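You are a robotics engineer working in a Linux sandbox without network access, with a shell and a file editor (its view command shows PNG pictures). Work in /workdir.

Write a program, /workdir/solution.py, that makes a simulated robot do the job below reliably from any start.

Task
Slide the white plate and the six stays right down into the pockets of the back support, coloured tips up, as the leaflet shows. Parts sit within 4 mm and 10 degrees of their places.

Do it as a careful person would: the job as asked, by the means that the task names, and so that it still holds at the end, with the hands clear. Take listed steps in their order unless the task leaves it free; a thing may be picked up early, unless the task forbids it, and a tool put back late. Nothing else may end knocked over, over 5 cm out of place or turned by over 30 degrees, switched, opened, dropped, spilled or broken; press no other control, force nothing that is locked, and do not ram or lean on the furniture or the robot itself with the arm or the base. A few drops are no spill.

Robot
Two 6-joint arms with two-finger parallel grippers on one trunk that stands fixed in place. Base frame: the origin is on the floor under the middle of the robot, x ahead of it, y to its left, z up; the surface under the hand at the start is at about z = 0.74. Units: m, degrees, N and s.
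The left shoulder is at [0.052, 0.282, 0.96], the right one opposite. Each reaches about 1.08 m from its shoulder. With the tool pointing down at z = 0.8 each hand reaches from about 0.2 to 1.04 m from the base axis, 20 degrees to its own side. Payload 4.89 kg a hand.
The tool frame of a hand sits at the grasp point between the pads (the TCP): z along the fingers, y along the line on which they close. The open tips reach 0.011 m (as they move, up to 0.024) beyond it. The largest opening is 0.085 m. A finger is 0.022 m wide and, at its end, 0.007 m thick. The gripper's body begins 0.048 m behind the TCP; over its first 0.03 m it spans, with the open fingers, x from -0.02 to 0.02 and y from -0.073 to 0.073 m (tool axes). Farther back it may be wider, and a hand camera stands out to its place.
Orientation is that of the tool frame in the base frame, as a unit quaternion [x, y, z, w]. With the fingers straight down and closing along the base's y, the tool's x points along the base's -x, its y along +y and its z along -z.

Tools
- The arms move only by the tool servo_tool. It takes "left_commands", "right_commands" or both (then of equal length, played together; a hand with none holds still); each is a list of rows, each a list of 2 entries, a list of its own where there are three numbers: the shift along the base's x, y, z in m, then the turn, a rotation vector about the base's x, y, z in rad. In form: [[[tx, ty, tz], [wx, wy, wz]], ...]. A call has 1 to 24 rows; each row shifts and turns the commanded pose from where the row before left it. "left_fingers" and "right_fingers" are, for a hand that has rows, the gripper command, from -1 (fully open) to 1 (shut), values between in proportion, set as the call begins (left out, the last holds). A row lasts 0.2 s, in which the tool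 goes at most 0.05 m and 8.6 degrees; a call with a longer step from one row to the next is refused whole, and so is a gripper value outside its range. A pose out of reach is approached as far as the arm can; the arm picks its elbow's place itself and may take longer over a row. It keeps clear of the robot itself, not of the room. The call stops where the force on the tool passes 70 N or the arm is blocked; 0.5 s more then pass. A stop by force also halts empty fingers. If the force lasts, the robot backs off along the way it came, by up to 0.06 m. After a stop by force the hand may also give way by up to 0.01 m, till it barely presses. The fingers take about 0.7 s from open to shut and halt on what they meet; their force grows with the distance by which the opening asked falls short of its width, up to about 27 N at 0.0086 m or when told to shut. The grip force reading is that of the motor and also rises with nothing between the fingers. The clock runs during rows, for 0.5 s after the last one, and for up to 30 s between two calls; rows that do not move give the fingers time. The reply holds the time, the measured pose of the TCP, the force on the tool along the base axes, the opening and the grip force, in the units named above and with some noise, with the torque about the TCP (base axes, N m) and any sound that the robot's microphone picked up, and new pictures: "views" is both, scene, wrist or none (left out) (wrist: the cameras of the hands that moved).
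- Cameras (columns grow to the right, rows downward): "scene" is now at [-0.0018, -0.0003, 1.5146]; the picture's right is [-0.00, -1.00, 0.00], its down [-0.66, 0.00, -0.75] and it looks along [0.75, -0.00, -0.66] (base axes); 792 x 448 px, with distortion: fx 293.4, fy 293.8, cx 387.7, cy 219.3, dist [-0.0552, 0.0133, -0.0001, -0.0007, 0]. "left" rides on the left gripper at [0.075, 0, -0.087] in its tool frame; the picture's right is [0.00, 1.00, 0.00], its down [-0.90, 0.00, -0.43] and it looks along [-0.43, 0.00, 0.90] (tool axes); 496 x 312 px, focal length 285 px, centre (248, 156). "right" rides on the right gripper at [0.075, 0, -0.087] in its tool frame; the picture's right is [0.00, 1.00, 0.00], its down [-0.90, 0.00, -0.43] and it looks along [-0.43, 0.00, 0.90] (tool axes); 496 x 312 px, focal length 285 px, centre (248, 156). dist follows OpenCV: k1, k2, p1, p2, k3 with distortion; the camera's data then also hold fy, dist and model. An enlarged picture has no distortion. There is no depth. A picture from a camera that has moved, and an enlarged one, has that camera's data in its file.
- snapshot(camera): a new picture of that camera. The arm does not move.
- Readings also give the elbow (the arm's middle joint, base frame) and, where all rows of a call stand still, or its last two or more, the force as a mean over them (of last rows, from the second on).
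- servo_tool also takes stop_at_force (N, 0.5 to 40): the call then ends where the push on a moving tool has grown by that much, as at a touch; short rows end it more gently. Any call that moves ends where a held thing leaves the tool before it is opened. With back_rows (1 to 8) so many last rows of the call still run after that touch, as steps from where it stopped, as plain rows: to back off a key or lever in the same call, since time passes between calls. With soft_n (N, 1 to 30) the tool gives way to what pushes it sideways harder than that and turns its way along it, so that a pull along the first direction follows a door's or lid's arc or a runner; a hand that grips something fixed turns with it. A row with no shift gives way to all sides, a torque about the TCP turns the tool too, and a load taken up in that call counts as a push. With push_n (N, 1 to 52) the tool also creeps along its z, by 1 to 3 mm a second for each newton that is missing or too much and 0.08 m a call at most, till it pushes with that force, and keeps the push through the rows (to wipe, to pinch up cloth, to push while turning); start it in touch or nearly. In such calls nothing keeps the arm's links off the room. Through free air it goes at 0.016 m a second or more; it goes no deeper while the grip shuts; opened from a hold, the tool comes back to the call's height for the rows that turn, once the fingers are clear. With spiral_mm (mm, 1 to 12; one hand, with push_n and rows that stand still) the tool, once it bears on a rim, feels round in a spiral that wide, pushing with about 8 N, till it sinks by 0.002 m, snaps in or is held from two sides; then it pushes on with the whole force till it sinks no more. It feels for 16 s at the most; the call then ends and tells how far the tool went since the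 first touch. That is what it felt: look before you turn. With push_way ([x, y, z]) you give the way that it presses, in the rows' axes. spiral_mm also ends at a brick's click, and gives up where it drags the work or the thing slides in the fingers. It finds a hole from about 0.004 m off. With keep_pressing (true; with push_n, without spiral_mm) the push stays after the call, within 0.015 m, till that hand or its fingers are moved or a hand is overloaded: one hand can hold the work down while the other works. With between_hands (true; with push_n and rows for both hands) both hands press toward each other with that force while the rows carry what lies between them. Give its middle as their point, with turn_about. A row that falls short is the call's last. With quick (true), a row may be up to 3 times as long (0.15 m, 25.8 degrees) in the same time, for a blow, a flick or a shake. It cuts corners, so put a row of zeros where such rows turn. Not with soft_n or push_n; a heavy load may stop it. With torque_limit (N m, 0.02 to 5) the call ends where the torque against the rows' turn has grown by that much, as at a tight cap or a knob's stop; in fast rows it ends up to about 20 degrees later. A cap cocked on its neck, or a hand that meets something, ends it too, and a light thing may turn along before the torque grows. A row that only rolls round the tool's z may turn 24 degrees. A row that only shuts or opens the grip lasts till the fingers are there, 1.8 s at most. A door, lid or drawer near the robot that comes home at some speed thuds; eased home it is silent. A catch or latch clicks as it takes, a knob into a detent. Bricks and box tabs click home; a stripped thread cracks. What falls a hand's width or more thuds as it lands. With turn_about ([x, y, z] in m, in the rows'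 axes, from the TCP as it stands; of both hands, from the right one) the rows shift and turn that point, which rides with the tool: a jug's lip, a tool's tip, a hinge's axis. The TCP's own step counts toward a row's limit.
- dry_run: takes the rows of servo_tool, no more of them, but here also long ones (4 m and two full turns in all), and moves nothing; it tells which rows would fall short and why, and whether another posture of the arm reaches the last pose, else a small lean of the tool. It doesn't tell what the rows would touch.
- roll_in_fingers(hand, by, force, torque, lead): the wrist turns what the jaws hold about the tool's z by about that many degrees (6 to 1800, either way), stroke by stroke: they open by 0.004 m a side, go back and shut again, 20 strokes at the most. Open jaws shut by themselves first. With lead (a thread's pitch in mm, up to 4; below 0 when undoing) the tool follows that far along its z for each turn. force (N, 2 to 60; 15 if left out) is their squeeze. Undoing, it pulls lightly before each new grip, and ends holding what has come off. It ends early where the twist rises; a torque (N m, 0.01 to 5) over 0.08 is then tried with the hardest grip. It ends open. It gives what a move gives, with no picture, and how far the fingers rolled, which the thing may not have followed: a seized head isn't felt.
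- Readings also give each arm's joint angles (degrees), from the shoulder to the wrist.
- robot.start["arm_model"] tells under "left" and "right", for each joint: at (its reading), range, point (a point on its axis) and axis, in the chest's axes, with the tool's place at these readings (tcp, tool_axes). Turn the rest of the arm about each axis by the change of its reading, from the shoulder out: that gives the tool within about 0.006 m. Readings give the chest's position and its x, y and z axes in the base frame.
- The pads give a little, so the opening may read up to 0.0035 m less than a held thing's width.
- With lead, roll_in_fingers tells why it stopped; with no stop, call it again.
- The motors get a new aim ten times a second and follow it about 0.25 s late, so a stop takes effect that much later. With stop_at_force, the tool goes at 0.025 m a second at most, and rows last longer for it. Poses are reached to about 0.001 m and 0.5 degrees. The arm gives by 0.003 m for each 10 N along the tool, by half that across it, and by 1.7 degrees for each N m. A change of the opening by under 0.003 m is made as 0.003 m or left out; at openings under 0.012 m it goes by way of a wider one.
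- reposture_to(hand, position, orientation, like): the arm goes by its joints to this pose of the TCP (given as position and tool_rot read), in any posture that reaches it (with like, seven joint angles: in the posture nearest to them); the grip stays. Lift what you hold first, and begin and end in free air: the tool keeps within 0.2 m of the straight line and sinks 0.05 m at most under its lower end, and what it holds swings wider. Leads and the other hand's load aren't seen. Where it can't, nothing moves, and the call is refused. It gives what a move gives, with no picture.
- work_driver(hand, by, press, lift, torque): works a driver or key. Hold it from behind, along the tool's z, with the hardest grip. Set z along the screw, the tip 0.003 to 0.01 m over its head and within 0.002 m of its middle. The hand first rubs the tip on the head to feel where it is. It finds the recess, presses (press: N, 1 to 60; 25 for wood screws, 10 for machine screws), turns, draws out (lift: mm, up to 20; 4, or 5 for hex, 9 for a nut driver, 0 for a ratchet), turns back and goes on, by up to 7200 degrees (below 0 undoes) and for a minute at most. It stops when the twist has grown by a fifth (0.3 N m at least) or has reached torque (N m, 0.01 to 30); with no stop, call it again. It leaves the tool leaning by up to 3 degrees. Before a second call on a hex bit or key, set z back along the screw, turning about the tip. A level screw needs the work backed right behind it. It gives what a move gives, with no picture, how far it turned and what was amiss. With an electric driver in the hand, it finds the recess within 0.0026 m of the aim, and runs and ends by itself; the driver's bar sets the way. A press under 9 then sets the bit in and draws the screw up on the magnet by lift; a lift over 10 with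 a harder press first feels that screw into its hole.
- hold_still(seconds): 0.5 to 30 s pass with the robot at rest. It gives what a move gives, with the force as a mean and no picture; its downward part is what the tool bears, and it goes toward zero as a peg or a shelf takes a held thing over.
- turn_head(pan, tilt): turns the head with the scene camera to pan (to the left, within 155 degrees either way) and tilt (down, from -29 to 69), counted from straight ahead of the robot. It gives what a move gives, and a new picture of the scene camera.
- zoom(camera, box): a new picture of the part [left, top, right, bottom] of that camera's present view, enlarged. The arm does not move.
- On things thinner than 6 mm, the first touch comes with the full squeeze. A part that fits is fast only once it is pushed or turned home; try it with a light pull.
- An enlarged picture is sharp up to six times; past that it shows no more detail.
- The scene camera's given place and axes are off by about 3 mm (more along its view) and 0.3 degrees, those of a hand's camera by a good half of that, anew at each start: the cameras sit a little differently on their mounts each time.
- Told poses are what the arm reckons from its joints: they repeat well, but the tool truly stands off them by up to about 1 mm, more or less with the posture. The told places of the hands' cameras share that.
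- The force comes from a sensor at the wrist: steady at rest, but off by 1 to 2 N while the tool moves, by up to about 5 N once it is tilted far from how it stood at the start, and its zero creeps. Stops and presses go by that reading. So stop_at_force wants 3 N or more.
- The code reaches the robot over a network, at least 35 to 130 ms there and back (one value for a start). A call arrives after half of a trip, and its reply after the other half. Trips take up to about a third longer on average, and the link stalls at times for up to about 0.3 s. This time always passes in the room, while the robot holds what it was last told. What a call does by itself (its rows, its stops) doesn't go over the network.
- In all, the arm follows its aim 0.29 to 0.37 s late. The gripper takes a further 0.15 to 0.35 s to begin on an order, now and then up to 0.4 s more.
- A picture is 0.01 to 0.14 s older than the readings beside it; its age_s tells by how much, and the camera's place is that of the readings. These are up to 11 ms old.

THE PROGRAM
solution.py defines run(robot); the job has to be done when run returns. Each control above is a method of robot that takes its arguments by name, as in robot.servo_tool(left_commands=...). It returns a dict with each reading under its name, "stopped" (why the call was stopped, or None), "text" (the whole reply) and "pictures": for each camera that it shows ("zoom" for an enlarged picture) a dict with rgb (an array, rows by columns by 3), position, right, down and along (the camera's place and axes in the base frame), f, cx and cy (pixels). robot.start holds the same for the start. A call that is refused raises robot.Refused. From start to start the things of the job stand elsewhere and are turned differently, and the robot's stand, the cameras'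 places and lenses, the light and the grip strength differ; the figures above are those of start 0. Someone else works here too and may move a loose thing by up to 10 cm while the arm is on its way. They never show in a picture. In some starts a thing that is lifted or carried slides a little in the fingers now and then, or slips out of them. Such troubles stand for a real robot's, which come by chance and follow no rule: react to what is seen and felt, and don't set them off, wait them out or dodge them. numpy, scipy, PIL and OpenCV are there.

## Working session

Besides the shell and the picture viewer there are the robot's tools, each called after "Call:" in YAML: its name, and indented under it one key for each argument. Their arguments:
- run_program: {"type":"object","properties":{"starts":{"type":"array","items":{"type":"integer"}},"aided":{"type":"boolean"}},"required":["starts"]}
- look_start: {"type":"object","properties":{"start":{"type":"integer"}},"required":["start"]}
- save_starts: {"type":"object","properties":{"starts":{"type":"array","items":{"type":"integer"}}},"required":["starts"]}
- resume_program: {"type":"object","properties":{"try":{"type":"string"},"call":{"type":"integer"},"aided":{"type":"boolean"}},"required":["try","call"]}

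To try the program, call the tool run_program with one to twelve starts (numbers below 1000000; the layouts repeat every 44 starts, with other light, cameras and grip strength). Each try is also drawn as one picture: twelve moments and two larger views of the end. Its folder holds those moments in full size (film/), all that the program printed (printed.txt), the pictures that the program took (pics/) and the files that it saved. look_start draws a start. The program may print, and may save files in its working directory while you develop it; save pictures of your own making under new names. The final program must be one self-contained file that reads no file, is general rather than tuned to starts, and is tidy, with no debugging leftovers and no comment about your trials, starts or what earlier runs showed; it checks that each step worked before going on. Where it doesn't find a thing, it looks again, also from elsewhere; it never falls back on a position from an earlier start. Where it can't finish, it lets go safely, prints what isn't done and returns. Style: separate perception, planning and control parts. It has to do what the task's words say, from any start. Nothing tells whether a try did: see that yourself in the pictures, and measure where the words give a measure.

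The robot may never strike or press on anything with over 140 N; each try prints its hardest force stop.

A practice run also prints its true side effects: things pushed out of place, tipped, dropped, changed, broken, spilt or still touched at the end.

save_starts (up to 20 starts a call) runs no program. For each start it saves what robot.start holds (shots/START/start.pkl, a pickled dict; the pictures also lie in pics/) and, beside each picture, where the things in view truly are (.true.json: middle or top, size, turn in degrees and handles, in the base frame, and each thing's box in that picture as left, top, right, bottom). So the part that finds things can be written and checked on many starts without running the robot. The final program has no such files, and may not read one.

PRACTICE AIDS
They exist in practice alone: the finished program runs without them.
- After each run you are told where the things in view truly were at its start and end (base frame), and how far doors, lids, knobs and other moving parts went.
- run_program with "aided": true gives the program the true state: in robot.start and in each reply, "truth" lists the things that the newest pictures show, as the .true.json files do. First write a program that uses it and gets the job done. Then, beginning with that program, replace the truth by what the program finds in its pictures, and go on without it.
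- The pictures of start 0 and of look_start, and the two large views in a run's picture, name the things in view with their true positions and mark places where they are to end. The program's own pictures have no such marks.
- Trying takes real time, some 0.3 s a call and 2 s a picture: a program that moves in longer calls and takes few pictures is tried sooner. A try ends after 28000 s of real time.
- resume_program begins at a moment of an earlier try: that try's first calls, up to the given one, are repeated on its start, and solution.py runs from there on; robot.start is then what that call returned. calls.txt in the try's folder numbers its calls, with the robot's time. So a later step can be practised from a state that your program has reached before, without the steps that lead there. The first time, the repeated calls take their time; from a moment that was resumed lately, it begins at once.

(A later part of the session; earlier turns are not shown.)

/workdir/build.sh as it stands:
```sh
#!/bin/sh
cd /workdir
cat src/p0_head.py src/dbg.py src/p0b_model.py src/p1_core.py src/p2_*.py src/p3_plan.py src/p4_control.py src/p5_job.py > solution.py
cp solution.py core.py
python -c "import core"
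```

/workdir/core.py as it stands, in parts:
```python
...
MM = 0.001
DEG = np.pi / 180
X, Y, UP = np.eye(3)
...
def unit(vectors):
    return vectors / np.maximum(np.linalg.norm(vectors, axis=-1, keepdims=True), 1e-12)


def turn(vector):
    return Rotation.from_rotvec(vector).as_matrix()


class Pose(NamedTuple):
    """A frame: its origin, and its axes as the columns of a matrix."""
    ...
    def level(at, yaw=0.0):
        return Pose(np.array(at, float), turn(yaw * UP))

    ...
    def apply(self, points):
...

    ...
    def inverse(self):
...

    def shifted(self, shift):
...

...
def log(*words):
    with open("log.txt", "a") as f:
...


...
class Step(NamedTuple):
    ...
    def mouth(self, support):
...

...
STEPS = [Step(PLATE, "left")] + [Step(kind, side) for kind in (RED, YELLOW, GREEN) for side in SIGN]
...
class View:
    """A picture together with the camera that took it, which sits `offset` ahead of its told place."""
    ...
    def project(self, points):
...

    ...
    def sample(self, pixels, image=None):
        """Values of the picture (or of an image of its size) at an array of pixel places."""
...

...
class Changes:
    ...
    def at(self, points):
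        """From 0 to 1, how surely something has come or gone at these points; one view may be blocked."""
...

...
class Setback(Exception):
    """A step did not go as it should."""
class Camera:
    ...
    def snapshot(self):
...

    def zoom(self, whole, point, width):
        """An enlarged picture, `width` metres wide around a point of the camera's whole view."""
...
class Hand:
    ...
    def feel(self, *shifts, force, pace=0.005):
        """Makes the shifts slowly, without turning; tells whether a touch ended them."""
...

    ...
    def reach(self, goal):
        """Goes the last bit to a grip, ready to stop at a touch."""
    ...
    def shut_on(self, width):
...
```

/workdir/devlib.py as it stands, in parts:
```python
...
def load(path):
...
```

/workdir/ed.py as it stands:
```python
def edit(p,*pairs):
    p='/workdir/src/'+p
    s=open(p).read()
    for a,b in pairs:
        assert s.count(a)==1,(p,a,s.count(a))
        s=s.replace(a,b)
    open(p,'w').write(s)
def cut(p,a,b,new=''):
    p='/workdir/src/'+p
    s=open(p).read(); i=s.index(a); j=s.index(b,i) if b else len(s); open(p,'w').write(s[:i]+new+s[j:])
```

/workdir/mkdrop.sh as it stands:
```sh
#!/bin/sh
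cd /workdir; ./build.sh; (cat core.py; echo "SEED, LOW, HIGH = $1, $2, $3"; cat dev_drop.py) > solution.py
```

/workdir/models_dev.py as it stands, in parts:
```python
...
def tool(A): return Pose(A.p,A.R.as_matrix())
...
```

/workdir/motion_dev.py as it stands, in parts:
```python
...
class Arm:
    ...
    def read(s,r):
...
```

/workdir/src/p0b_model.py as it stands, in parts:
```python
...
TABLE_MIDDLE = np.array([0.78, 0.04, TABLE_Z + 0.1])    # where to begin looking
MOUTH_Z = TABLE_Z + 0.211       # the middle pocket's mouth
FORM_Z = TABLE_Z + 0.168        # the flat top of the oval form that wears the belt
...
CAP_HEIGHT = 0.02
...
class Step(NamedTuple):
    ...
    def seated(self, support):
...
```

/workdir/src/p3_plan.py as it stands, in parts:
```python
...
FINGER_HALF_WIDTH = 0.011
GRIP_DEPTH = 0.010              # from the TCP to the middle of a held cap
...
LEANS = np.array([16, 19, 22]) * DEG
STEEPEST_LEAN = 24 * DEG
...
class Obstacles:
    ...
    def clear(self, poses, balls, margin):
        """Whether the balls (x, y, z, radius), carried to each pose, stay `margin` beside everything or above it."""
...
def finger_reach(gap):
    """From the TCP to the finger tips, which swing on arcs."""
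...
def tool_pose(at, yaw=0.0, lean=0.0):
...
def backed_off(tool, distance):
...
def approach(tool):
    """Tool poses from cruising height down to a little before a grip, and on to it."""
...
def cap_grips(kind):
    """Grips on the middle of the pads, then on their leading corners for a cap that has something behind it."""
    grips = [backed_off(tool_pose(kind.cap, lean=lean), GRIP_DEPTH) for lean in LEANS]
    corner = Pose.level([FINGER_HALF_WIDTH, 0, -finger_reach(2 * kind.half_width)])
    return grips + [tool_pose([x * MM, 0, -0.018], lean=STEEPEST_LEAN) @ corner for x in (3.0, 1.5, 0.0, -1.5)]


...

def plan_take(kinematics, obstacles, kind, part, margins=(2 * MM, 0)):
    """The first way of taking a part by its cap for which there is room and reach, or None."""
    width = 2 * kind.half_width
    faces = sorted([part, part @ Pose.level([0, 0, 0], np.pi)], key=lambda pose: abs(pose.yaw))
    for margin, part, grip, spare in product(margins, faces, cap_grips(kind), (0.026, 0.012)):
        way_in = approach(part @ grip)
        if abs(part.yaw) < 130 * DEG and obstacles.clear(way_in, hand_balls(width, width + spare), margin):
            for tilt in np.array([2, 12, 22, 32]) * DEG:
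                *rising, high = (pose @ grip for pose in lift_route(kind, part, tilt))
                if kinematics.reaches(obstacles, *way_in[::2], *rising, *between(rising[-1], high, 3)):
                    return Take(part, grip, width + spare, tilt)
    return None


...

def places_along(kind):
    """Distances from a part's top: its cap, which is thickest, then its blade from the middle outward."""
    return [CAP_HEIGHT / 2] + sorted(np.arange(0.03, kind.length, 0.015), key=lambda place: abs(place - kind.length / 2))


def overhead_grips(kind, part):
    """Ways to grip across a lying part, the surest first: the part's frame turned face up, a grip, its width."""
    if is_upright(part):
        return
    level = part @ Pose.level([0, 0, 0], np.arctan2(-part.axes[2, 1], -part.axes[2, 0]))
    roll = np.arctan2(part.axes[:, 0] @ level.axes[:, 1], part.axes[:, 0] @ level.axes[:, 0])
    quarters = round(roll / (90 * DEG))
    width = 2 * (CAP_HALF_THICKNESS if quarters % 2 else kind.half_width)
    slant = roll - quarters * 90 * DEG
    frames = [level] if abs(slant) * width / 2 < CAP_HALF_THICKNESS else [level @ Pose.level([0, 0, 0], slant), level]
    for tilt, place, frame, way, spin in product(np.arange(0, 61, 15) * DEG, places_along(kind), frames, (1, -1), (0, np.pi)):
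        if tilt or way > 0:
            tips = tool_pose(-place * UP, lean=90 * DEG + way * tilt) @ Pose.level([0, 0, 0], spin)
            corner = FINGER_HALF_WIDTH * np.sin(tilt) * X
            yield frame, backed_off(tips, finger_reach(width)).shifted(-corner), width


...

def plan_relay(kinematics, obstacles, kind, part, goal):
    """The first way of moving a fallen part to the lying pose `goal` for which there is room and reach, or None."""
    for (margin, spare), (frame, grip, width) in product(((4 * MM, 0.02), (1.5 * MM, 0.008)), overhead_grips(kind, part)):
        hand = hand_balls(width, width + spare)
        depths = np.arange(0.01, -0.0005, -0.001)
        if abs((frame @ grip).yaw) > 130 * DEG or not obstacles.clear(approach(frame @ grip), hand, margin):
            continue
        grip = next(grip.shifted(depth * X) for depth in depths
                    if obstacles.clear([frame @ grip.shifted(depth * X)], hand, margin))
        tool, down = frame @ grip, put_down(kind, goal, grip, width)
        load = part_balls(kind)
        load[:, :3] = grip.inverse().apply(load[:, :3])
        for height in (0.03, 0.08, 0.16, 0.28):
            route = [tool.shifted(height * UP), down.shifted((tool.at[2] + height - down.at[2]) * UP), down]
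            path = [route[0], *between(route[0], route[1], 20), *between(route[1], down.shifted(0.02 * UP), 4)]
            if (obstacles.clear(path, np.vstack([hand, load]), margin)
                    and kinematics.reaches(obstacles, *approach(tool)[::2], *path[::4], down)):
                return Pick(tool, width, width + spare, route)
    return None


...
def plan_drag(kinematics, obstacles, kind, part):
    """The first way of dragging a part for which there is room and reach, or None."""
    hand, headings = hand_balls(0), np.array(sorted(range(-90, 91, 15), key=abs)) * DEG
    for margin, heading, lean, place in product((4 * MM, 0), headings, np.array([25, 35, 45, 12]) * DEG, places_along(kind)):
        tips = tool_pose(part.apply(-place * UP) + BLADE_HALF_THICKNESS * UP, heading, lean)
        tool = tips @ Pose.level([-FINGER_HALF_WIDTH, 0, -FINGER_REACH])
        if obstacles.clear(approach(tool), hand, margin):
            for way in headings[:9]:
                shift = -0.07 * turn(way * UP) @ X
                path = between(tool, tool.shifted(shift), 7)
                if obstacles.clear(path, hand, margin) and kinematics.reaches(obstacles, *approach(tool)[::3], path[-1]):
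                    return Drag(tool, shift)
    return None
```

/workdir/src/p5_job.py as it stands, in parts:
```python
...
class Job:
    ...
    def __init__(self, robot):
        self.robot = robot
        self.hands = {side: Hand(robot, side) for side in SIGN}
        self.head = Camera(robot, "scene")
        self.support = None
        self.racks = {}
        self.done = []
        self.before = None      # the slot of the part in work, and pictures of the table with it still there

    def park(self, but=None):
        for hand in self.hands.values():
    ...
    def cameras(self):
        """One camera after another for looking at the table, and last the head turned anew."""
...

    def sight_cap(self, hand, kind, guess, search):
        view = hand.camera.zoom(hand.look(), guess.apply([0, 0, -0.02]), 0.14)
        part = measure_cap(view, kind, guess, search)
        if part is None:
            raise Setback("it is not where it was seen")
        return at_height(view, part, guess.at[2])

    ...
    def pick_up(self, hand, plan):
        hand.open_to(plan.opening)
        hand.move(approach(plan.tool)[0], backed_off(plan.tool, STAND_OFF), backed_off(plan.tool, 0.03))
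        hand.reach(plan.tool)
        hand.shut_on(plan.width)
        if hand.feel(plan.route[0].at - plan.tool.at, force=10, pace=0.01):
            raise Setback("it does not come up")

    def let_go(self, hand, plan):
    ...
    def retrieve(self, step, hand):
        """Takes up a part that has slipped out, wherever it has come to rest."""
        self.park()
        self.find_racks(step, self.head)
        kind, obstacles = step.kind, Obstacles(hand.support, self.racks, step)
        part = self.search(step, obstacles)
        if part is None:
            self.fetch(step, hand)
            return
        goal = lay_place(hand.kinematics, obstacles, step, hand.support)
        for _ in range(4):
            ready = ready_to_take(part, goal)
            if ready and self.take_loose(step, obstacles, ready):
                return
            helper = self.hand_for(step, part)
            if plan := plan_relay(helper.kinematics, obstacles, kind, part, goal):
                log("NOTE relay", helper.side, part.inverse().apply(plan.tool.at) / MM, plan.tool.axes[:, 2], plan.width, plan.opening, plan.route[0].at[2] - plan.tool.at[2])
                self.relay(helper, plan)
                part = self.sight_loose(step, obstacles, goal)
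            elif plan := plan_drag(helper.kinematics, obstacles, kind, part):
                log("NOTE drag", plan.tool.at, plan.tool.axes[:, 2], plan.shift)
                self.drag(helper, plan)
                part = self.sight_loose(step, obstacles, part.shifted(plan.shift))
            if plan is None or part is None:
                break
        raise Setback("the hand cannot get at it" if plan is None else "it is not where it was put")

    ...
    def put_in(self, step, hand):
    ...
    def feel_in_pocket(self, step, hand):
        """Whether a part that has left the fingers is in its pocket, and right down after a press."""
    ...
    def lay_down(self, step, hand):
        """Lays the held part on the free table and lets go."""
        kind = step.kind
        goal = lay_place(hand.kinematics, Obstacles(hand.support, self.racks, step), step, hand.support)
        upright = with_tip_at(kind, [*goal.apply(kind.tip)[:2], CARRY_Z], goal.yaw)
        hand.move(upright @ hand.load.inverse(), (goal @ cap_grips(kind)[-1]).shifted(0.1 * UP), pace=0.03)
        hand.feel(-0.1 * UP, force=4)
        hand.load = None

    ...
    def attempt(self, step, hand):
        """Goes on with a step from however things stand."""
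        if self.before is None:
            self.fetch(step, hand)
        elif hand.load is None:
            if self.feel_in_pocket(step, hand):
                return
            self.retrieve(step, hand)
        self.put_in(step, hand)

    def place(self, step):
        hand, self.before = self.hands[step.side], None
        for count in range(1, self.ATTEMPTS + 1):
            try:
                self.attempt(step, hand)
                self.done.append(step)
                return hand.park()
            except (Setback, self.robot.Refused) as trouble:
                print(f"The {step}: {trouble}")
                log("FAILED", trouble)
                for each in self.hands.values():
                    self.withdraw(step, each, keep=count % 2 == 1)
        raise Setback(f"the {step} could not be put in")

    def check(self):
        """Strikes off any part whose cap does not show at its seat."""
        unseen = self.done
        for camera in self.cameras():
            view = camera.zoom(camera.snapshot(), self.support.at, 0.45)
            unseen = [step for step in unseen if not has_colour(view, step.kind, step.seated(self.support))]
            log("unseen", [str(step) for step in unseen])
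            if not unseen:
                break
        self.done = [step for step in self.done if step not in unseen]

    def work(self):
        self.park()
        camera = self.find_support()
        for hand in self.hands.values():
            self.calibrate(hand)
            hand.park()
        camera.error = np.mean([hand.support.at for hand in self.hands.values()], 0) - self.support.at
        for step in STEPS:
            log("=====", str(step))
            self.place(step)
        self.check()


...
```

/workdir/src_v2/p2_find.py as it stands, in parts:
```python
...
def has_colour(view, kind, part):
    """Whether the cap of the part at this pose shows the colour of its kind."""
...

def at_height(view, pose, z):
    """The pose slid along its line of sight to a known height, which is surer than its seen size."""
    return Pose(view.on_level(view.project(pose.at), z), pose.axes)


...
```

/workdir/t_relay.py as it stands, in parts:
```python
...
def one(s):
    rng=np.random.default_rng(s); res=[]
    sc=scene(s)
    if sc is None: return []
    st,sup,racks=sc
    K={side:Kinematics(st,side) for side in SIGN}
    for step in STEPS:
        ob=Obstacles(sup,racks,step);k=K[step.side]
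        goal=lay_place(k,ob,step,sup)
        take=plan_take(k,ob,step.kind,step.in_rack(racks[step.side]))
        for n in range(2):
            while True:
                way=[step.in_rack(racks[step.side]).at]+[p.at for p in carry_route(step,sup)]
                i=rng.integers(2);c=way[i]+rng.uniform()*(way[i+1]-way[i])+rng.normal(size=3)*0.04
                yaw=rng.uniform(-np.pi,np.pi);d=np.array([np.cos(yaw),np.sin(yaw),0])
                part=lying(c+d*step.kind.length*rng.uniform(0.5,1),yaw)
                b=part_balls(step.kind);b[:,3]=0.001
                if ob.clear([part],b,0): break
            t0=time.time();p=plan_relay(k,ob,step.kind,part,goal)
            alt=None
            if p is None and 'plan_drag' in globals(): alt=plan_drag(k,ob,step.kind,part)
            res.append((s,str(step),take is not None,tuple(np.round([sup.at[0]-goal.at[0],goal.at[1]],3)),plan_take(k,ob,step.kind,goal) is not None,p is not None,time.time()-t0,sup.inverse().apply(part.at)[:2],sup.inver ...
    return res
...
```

```bash
cd /workdir && cat > t_tmp.py <<'E'
from core import *
import core,glob,json,re,devlib
core.log=lambda *a:None
def nums(l): return [float(x) for x in re.findall(r'-?\d+\.?\d*(?:e-?\d+)?',l)]
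def ratio(v,step,sup):
    front=step.mouth(sup).apply([(-5.2*MM,y,z) for y in (-0.004,0,0.004) for z in (-0.03,-0.04,-0.05)])
    r,g,b=np.median(v.sample(v.project(front)),axis=0);return b/max(r,1),b
for d in sorted(glob.glob('runs/0*')):
    try: L=[l for l in open(d+'/log.txt') if 'calibrated' in l]
    except: continue
    if len(L)<2: continue
    Z=sorted(glob.glob(d+'/pics/*zoom.png'),key=lambda f:int(f.split('/')[-1].split('_')[0]))
    out=[]
    for l,f in zip(L,Z[2:4]):
        n=nums(l)
        if len(n)<9: continue
        v=View(devlib.load(f[:-4]),n[1]*MM);sup=Pose.level(n[2:5],n[5]*DEG)
        R=[ratio(v,s,sup) for s in STEPS if s.side in l]
        out.append('%.2f(%d)'%min(R))
    if 'unseen' in open(d+'/log.txt').read():
        v=View(devlib.load(Z[-1][:-4]));sup=Pose.level(n[6:9],0)
        out.append(np.round([ratio(v,s,sup)[0] for s in STEPS],2))
    print(d,*out)
E
python t_tmp.py | tail -50
```

```text
runs/015_start11 0.94(79) 0.93(189)
runs/015_start13 0.92(74) 1.47(43)
runs/015_start14 0.96(79) 0.99(104)
runs/015_start15 0.81(80) 0.90(94)
runs/015_start16 0.85(79) 1.04(104)
runs/015_start17 0.89(73) 0.82(73)
runs/015_start18 0.88(106) 0.95(177)
runs/015_start19 0.80(90) 0.91(155)
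runs/015_start46 1.31(40) 0.91(108)
runs/015_start47 1.01(56) 1.54(63)
runs/015_start7 0.99(72) 0.90(141)
runs/015_start8 1.15(52) 0.94(130)
runs/016_start0 0.91(85) 0.93(153)
runs/016_start1 0.71(88) 0.88(165)
runs/016_start12 0.99(67) 0.90(120)
runs/016_start15 0.82(76) 0.84(103)
runs/016_start4 1.06(62) 0.95(125)
runs/016_start5 1.89(40) 0.99(104)
runs/016_start6 0.82(93) 0.98(65)
runs/016_start8 1.02(65) 0.93(111)
runs/017_start13 0.93(72) 1.29(51) [2.4  2.39 2.41 2.33 2.39 2.24 2.32]
runs/017_start17 0.98(70) 0.85(91) [2.17 2.15 2.2  2.15 2.25 2.   2.02]
runs/017_start47 1.17(45) 1.06(74)
runs/018_start0 0.95(58) 0.95(131) [2.5  2.41 2.43 2.4  2.47 2.22 2.27]
runs/018_start1 0.70(92) 0.89(173) [2.04 1.95 2.02 1.92 2.   1.85 1.89]
runs/018_start4 0.89(90) 0.92(130) [2.05 2.03 2.11 2.02 2.13 2.01 2.06]
runs/018_start5 2.10(41) 0.95(116) [2.31 2.32 2.22 2.31 2.36 2.12 2.2 ]
runs/025_start10 1.00(74) 1.03(123) [2.42 2.33 2.4  2.38 2.37 2.31 2.29]
runs/025_start3 0.90(93) 1.01(100) [2.17 2.18 2.22 2.11 2.19 2.01 2.14]
runs/025_start4 0.90(85) 0.92(134) [2.06 2.04 2.15 2.03 2.09 1.97 2.08]
runs/025_start5 1.55(53) 0.95(129) [2.27 2.23 2.21 2.18 2.3  2.16 2.1 ]
runs/026_start10 0.95(83) 0.98(140) [2.36 2.35 2.39 2.4  2.44 2.29 2.37]
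runs/026_start18 0.92(94) 0.91(187) [2.29 2.24 2.29 2.21 2.25 2.09 2.15]
runs/026_start3 0.99(99) 1.02(78) [2.18 2.16 2.16 2.13 2.19 2.03 2.14]
runs/026_start7 0.90(70) 0.99(68) [1.99 1.97 2.04 1.94 1.97 1.88 1.93]
runs/027_start10 0.93(84) 0.97(144) [2.44 2.35 2.35 2.4  2.43 2.29 2.35]
runs/027_start7 0.93(63) 0.92(119) [1.97 2.   2.03 2.   2.01 1.9  2.01]
runs/028_start11 0.92(110) 0.92(191) [2.43 2.35 2.41 2.28 2.4  2.13 2.28]
runs/028_start13 0.90(69) 0.98(111) [2.35 2.37 2.4  2.3  2.48 2.25 2.38]
runs/028_start17 0.92(78) 0.84(51) [2.19 2.15 2.13 2.12 2.18 0.8  2.12]
runs/028_start7 0.92(69) 0.90(116) [2.06 2.02 1.99 1.92 2.08 1.86 1.95]
```

```bash
cd /workdir && cp -r src src_v3 && python - <<'E'
from ed import *
edit('p2_find.py',
('''def at_height(view, pose, z):''','''def shows_seated(view, step, support):
    """Whether the part's cap shows at its seat, with its blade hidden behind the pocket's blue front."""
    mouth = step.mouth(support)
    front = mouth.apply([(-5.2 * MM, y, z) for y in (-0.004, 0, 0.004) for z in (-0.03, -0.04, -0.05)])
    red, _, blue = np.median(view.sample(view.project(front)), axis=0)
    facing = unit(mouth.inverse().apply(view.origin))[0] < -0.15
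    return facing and blue > 1.35 * red and has_colour(view, step.kind, step.seated(support))


def at_height(view, pose, z):'''))
edit('p3_plan.py',
('''    """Grips on the middle of the pads, then on their leading corners for a cap that has something behind it."""
    grips = [backed_off(tool_pose(kind.cap, lean=lean), GRIP_DEPTH) for lean in LEANS]
    corner = Pose.level([FINGER_HALF_WIDTH, 0, -finger_reach(2 * kind.half_width)])
    return grips + [tool_pose([x * MM, 0, -0.018], lean=STEEPEST_LEAN) @ corner for x in (3.0, 1.5, 0.0, -1.5)]
''','''    """Groups of grips, the surest first: on the middle of the pads, then on their leading corners."""
    corner = Pose.level([FINGER_HALF_WIDTH, 0, -finger_reach(2 * kind.half_width)])
    return [[backed_off(tool_pose(kind.cap, lean=lean), GRIP_DEPTH) for lean in LEANS],
            *([tool_pose([x * MM, 0, -0.018], lean=STEEPEST_LEAN) @ corner] for x in (3.0, 1.5))]
'''),
('margins=(2 * MM, 0)):','margins=(2 * MM, 0, -2 * MM)):'),
('''    for margin, part, grip, spare in product(margins, faces, cap_grips(kind), (0.026, 0.012)):
''','''    ways = (way for grips in cap_grips(kind) for way in product(margins, faces, grips, (0.026, 0.012)))
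    for margin, part, grip, spare in ways:
'''),
('''def places_along(kind):
    """Distances from a part's top: its cap, which is thickest, then its blade from the middle outward."""
    return [CAP_HEIGHT / 2] + sorted(np.arange(0.03, kind.length, 0.015), key=lambda place: abs(place - kind.length / 2))
''','''def places_along(length):
    """Distances from a part's top, up to a length: its cap, which is thickest, then from the middle outward."""
    return [CAP_HEIGHT / 2] + sorted(np.arange(0.03, length, 0.015), key=lambda place: abs(place - length / 2))
'''),
('''    for tilt, place, frame, way, spin in product(np.arange(0, 61, 15) * DEG, places_along(kind), frames, (1, -1), (0, np.pi)):
''','''    tilts, places = np.arange(0, 61, 15) * DEG, places_along(kind.length - 0.02)
    for tilt, place, frame, way, spin in product(tilts, places, frames, (1, -1), (0, np.pi)):
'''),
('''def plan_relay(kinematics, obstacles, kind, part, goal):
    """The first way of moving a fallen part to the lying pose `goal` for which there is room and reach, or None."""
''','''def plan_relay(kinematics, obstacles, kind, part, goal, missed):
    """A way of moving a fallen part to the lying pose `goal`, with a grip away from the missed ones, or None."""
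'''),
('''        if abs((frame @ grip).yaw) > 130 * DEG or not obstacles.clear(approach(frame @ grip), hand, margin):
            continue
''','''        tool = frame @ grip
        tried = any(np.linalg.norm(tool.at - miss.at) < 0.022 for miss in missed)
        if tried or abs(tool.yaw) > 130 * DEG or not obstacles.clear(approach(tool), hand, margin):
            continue
'''),
('''    for margin, heading, lean, place in product((4 * MM, 0), headings, np.array([25, 35, 45, 12]) * DEG, places_along(kind)):
''','''    leans, front = np.array([25, 35, 45, 12]) * DEG, min(part.at[0], part.apply(kind.tip)[0])
    room = min(0.07, front - (obstacles.support.at[0] - TABLE_FRONT))
    for margin, heading, lean, place in product((4 * MM, 0), headings, leans, places_along(kind.length)):
'''),
('''                shift = -0.07 * turn(way * UP) @ X
''','''                shift = -max(room, 0) * np.cos(way) * X - 0.07 * np.sin(way) * Y
'''))
edit('p0b_model.py',('''MOUTH_Z = ''','''TABLE_FRONT = 0.28              # how far before the support a thing still lies safely on the table
MOUTH_Z = '''))
edit('p5_job.py',
('''        self.before = None      # the slot of the part in work, and pictures of the table with it still there
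''','''        self.before = None      # the slot of the part in work, and pictures of the table with it still there
        self.missed = []        # tool poses at which the fingers failed to pick that part up
'''),
('''    def sight_cap(self, hand, kind, guess, search):''','''    def unseated(self, steps):
        """Those of the steps whose parts no camera sees at their seats."""
        self.park()
        for camera in self.cameras():
            view = camera.zoom(camera.snapshot(), self.support.at, 0.45)
            steps = [step for step in steps if not shows_seated(view, step, self.support)]
            log("unseen", [str(step) for step in steps])
            if not steps:
                break
        return steps

    def sight_cap(self, hand, kind, guess, search):'''),
('''        hand.reach(plan.tool)
        hand.shut_on(plan.width)
        if hand.feel(plan.route[0].at - plan.tool.at, force=10, pace=0.01):
            raise Setback("it does not come up")
''','''        self.missed.append(plan.tool)
        hand.reach(plan.tool.shifted(-MM * UP))
        hand.shut_on(plan.width)
        if hand.feel(plan.route[0].at - plan.tool.at, force=10, pace=0.01):
            raise Setback("it does not come up")
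        self.missed.pop()
'''),
('plan_relay(helper.kinematics, obstacles, kind, part, goal):','plan_relay(helper.kinematics, obstacles, kind, part, goal, self.missed):'),
('cap_grips(kind)[-1])','cap_grips(kind)[-1][0])'),
('''            if self.feel_in_pocket(step, hand):
                return
            self.retrieve(step, hand)
        self.put_in(step, hand)
''','''            if self.feel_in_pocket(step, hand) and not self.unseated([step]):
                return
            self.retrieve(step, hand)
        self.put_in(step, hand)
        if self.unseated([step]):
            raise Setback("it does not show at its seat")
'''),
('''        hand, self.before = self.hands[step.side], None
''','''        hand, self.before, self.missed = self.hands[step.side], None, []
'''),
('''                self.done.append(step)
                return hand.park()
''','''                self.done.append(step)
                return
'''),
('''        self.check()
''','''        unseated = self.unseated(self.done)
        self.done = [step for step in self.done if step not in unseated]
'''))
cut('p5_job.py','    def check(self):','    def work(self):')
E
sed -i 's/plan_relay(k,ob,step.kind,part,goal)/plan_relay(k,ob,step.kind,part,goal,[])/' t_relay.py
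./build.sh && time python t_relay.py
```

```text
take 1.0 goal ok 1.0 relay 0.9642857142857143 time 0.6452992013522557 17.65818500518799
Counter({(np.float64(0.175), np.float64(0.14)): 112, (np.float64(0.175), np.float64(-0.14)): 100, (np.float64(0.22), np.float64(0.14)): 20, (np.float64(0.2), np.float64(-0.14)): 12, (np.float64(0.175), np.float64(0.21)): 12, (np.float64(0.175), np.float64(0.0)): 6, (np.float64(0.175), np.float64(-0.21)): 6, (np.float64(0.175), np.float64(0.07)): 4, (np.float64(0.2), np.float64(0.0)): 4, (np.float64(0.22), np.float64(0.07)): 2, (np.float64(0.175), np.float64(-0.07)): 2})
3 right red stay [ 0.233 -0.182] [ 0.045 -0.177] True
4 right red stay [-0.024  0.157] [-0.013 -0.031] True
6 right red stay [-0.027 -0.193] [ 0.15  -0.254] True
6 left green stay [-0.029 -0.067] [-0.011  0.066] True
7 white plate [-0.034 -0.082] [-0.03  0.12] True
8 left red stay [0.261 0.2  ] [0.074 0.191] False
8 right red stay [-0.025  0.141] [-0.035 -0.047] True
11 white plate [0.36  0.222] [0.158 0.207] True
15 left green stay [0.244 0.246] [0.114 0.207] True
19 right yellow stay [-0.033  0.019] [-0.028 -0.143] True
real	0m35.160s
user	1m6.916s
sys	0m0.520s
```

```bash
cd /workdir && grep -n "^SEED" runs/028_start17/solution.py; ./mkdrop.sh 5 9 30
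```

```text
1609:SEED, LOW, HIGH = 4, 9, 30
```

Call:
run_program:
  starts: [17,7,11,13]
  aided: true

```text
start 17: the program ran to its end; ended at 1434 s after 929 calls; force stops 0; side effects: none; picture: runs/029_start17/film.png
truly, at the start (base frame, m): lumbar plate middle [0.737, 0.281, 0.849], turned -87.0 degrees; red tipped stay middle [0.634, 0.275, 0.842], turned -87.0 degrees; red tipped stay middle [0.837, -0.202, 0.842], turned -102.0 degrees; yellow tipped stay middle [0.582, 0.272, 0.829], turned -87.0 degrees; yellow tipped stay middle [0.787, -0.191, 0.829], turned -102.0 degrees; green tipped stay middle [0.736, -0.18, 0.815], turned -102.0 degrees; green tipped stay middle [0.686, 0.278, 0.815], turned -87.0 degrees; long stay holder middle [0.662, 0.277, 0.762], turned -87.0 degrees
truly, at the end (base frame, m): lumbar plate middle [0.659, 0.049, 0.871], turned 90.0 degrees; red tipped stay middle [0.667, 0.103, 0.868], turned -102.0 degrees; red tipped stay middle [0.667, -0.003, 0.868], turned -75.0 degrees; yellow tipped stay middle [0.681, 0.14, 0.865], turned -118.0 degrees; yellow tipped stay middle [0.682, -0.04, 0.865], turned -62.0 degrees; green tipped stay middle [0.707, -0.073, 0.863], turned -44.0 degrees; green tipped stay middle [0.706, 0.172, 0.863], turned -135.0 degrees
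The white plate: the left arm stopped: dropped on purpose
The white plate: the left arm stopped: stopped in row 9 (left hand): the held thing left the tool; the commanded pose is now the measured one
The white plate: it does not come up
The white plate: the left arm stopped: stopped in row 24 (left hand): the held thing left the tool; the commanded pose is now the measured one
The left red stay: the left arm stopped: dropped on purpose
The right red stay: the right arm stopped: dropped on purpose
The left yellow stay: the left arm stopped: dropped on purpose
The right yellow stay: the right arm stopped: dropped on purpose
The right yellow stay: the right arm stopped: stopped in row 15 (right hand): the held thing left the tool; the commanded pose is now the measured one
The left green stay: the left arm stopped: stopped in row 4 (left hand): the held thing left the tool; the commanded pose is now the measured one
The left green stay: the left arm stopped: stopped in row 15 (left hand): the arm was blocked; the commanded pose is now the measured one
The left green stay: the left arm stopped: dropped on purpose
The right green stay: the right arm stopped: dropped on purpose
The right green stay: the right arm stopped: stopped in row 24 (right hand): the held thing left the tool; the commanded pose is now the measured one

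start 7: the program ran to its end; ended at 2201 s after 1285 calls; force stops 0; side effects: none; picture: runs/029_start7/film.png
truly, at the start (base frame, m): lumbar plate middle [0.73, 0.356, 0.849], turned -99.0 degrees; red tipped stay middle [0.628, 0.372, 0.842], turned -99.0 degrees; red tipped stay middle [0.748, -0.196, 0.842], turned -84.0 degrees; yellow tipped stay middle [0.577, 0.379, 0.829], turned -99.0 degrees; yellow tipped stay middle [0.697, -0.201, 0.829], turned -84.0 degrees; green tipped stay middle [0.645, -0.207, 0.815], turned -84.0 degrees; green tipped stay middle [0.68, 0.363, 0.815], turned -99.0 degrees
truly, at the end (base frame, m): lumbar plate middle [0.66, 0.1, 0.871], turned -90.0 degrees; red tipped stay middle [0.666, 0.153, 0.868], turned 75.0 degrees; red tipped stay middle [0.667, 0.047, 0.868], turned -76.0 degrees; yellow tipped stay middle [0.682, 0.189, 0.865], turned 62.0 degrees; yellow tipped stay middle [0.682, 0.01, 0.865], turned -62.0 degrees; green tipped stay middle [0.706, -0.023, 0.862], turned -44.0 degrees; green tipped stay middle [0.706, 0.223, 0.862], turned 44.0 degrees
The white plate: the left arm stopped: dropped on purpose
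The left red stay: the left arm stopped: stopped in row 8 (left hand): the held thing left the tool; the commanded pose is now the measured one
The left red stay: the fingers did not get there
The left red stay: the fingers did not get there
The left red stay: the left arm stopped: dropped on purpose
The left red stay: the left arm stopped: stopped in row 5 (left hand): the held thing left the tool; the commanded pose is now the measured one
The right red stay: the right arm stopped: dropped on purpose
The right red stay: the right arm stopped: stopped in row 6 (right hand): the held thing left the tool; the commanded pose is now the measured one
The right red stay: it does not come up
The right red stay: it does not come up
The left yellow stay: the left arm stopped: dropped on purpose
The left yellow stay: the left arm stopped: stopped in row 23 (left hand): the held thing left the tool; the commanded pose is now the measured one
The left yellow stay: it is not where it was seen
The right yellow stay: the right arm stopped: dropped on purpose
The left green stay: the left arm stopped: dropped on purpose
The left green stay: the left arm stopped: stopped in row 22 (left hand): the held thing left the tool; the commanded pose is now the measured one
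The left green stay: the left arm stopped: stopped in row 12 (left hand): the held thing left the tool; the commanded pose is now the measured one
The left green stay: the left arm stopped: stopped in row 17 (left hand): the held thing left the tool; the commanded pose is now the measured one
The right green stay: the right arm stopped: dropped on purpose

start 11: the program ran to its end; ended at 1873 s after 1209 calls; force stops 0; side effects: none; picture: runs/029_start11/film.png
truly, at the start (base frame, m): lumbar plate middle [0.855, 0.248, 0.849], turned -101.0 degrees; red tipped stay middle [0.753, 0.267, 0.842], turned -101.0 degrees; red tipped stay middle [0.86, -0.308, 0.842], turned -93.0 degrees; yellow tipped stay middle [0.703, 0.277, 0.829], turned -101.0 degrees; yellow tipped stay middle [0.808, -0.305, 0.829], turned -93.0 degrees; green tipped stay middle [0.757, -0.303, 0.815], turned -93.0 degrees; green tipped stay middle [0.805, 0.258, 0.815], turned -101.0 degrees; long stay holder middle [0.781, 0.262, 0.762], turned -101.0 degrees
truly, at the end (base frame, m): lumbar plate middle [0.659, -0.051, 0.871], turned -90.0 degrees; red tipped stay middle [0.667, 0.003, 0.868], turned -105.0 degrees; red tipped stay middle [0.667, -0.103, 0.868], turned 105.0 degrees; yellow tipped stay middle [0.682, 0.039, 0.865], turned -117.0 degrees; yellow tipped stay middle [0.681, -0.139, 0.865], turned -62.0 degrees; green tipped stay middle [0.706, -0.174, 0.863], turned -45.0 degrees; green tipped stay middle [0.706, 0.072, 0.863], turned -135.0 degrees
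The white plate: the left arm stopped: dropped on purpose
The white plate: it is not where it was seen
The white plate: it is not where it was seen
The white plate: the left arm stopped: stopped in row 4 (left hand): the held thing left the tool; the commanded pose is now the measured one
The white plate: the left arm stopped: stopped in row 15 (left hand): the held thing left the tool; the commanded pose is now the measured one
The left red stay: the left arm stopped: dropped on purpose
The left red stay: the left arm stopped: stopped in row 18 (left hand): the held thing left the tool; the commanded pose is now the measured one
The left red stay: the left arm stopped: stopped in row 8 (left hand): the held thing left the tool; the commanded pose is now the measured one
The left red stay: the left arm stopped: stopped in row 19 (left hand): the held thing left the tool; the commanded pose is now the measured one
The left red stay: the left arm stopped: stopped in row 9 (left hand): the held thing left the tool; the commanded pose is now the measured one
The right red stay: the right arm stopped: dropped on purpose
The right yellow stay: the right arm stopped: dropped on purpose
The right yellow stay: the fingers did not close on it
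The left green stay: the left arm stopped: dropped on purpose
The left green stay: it is not seen in the fingers
The right green stay: the right arm stopped: dropped on purpose

start 13: the program ran to its end; ended at 1303 s after 839 calls; force stops 0; side effects: none; picture: runs/029_start13/film.png
truly, at the start (base frame, m): lumbar plate middle [0.795, 0.349, 0.849], turned -78.0 degrees; red tipped stay middle [0.694, 0.327, 0.842], turned -78.0 degrees; red tipped stay middle [0.801, -0.14, 0.842], turned -83.0 degrees; yellow tipped stay middle [0.643, 0.316, 0.829], turned -78.0 degrees; yellow tipped stay middle [0.75, -0.146, 0.829], turned -83.0 degrees; green tipped stay middle [0.699, -0.152, 0.815], turned -83.0 degrees; green tipped stay middle [0.745, 0.338, 0.815], turned -78.0 degrees; long stay holder middle [0.722, 0.333, 0.762], turned -78.0 degrees; short stay holder middle [0.752, -0.146, 0.762], turned -83.0 degrees
truly, at the end (base frame, m): lumbar plate middle [0.659, 0.1, 0.871], turned -90.0 degrees; red tipped stay middle [0.667, 0.153, 0.868], turned -105.0 degrees; red tipped stay middle [0.667, 0.047, 0.868], turned -75.0 degrees; yellow tipped stay middle [0.682, 0.19, 0.865], turned 62.0 degrees; yellow tipped stay middle [0.682, 0.01, 0.865], turned 118.0 degrees; green tipped stay middle [0.706, -0.022, 0.863], turned -44.0 degrees; green tipped stay middle [0.707, 0.222, 0.863], turned 45.0 degrees
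The white plate: the left arm stopped: dropped on purpose
The white plate: the left arm stopped: stopped in row 9 (left hand): the held thing left the tool; the commanded pose is now the measured one
The right red stay: the right arm stopped: dropped on purpose
The right red stay: it binds in its pocket
The left yellow stay: the left arm stopped: dropped on purpose
The right yellow stay: the right arm stopped: dropped on purpose
The left green stay: the left arm stopped: dropped on purpose
The right green stay: the right arm stopped: dropped on purpose
The right green stay: the right arm stopped: stopped in row 10 (right hand): the held thing left the tool; the commanded pose is now the measured one
```

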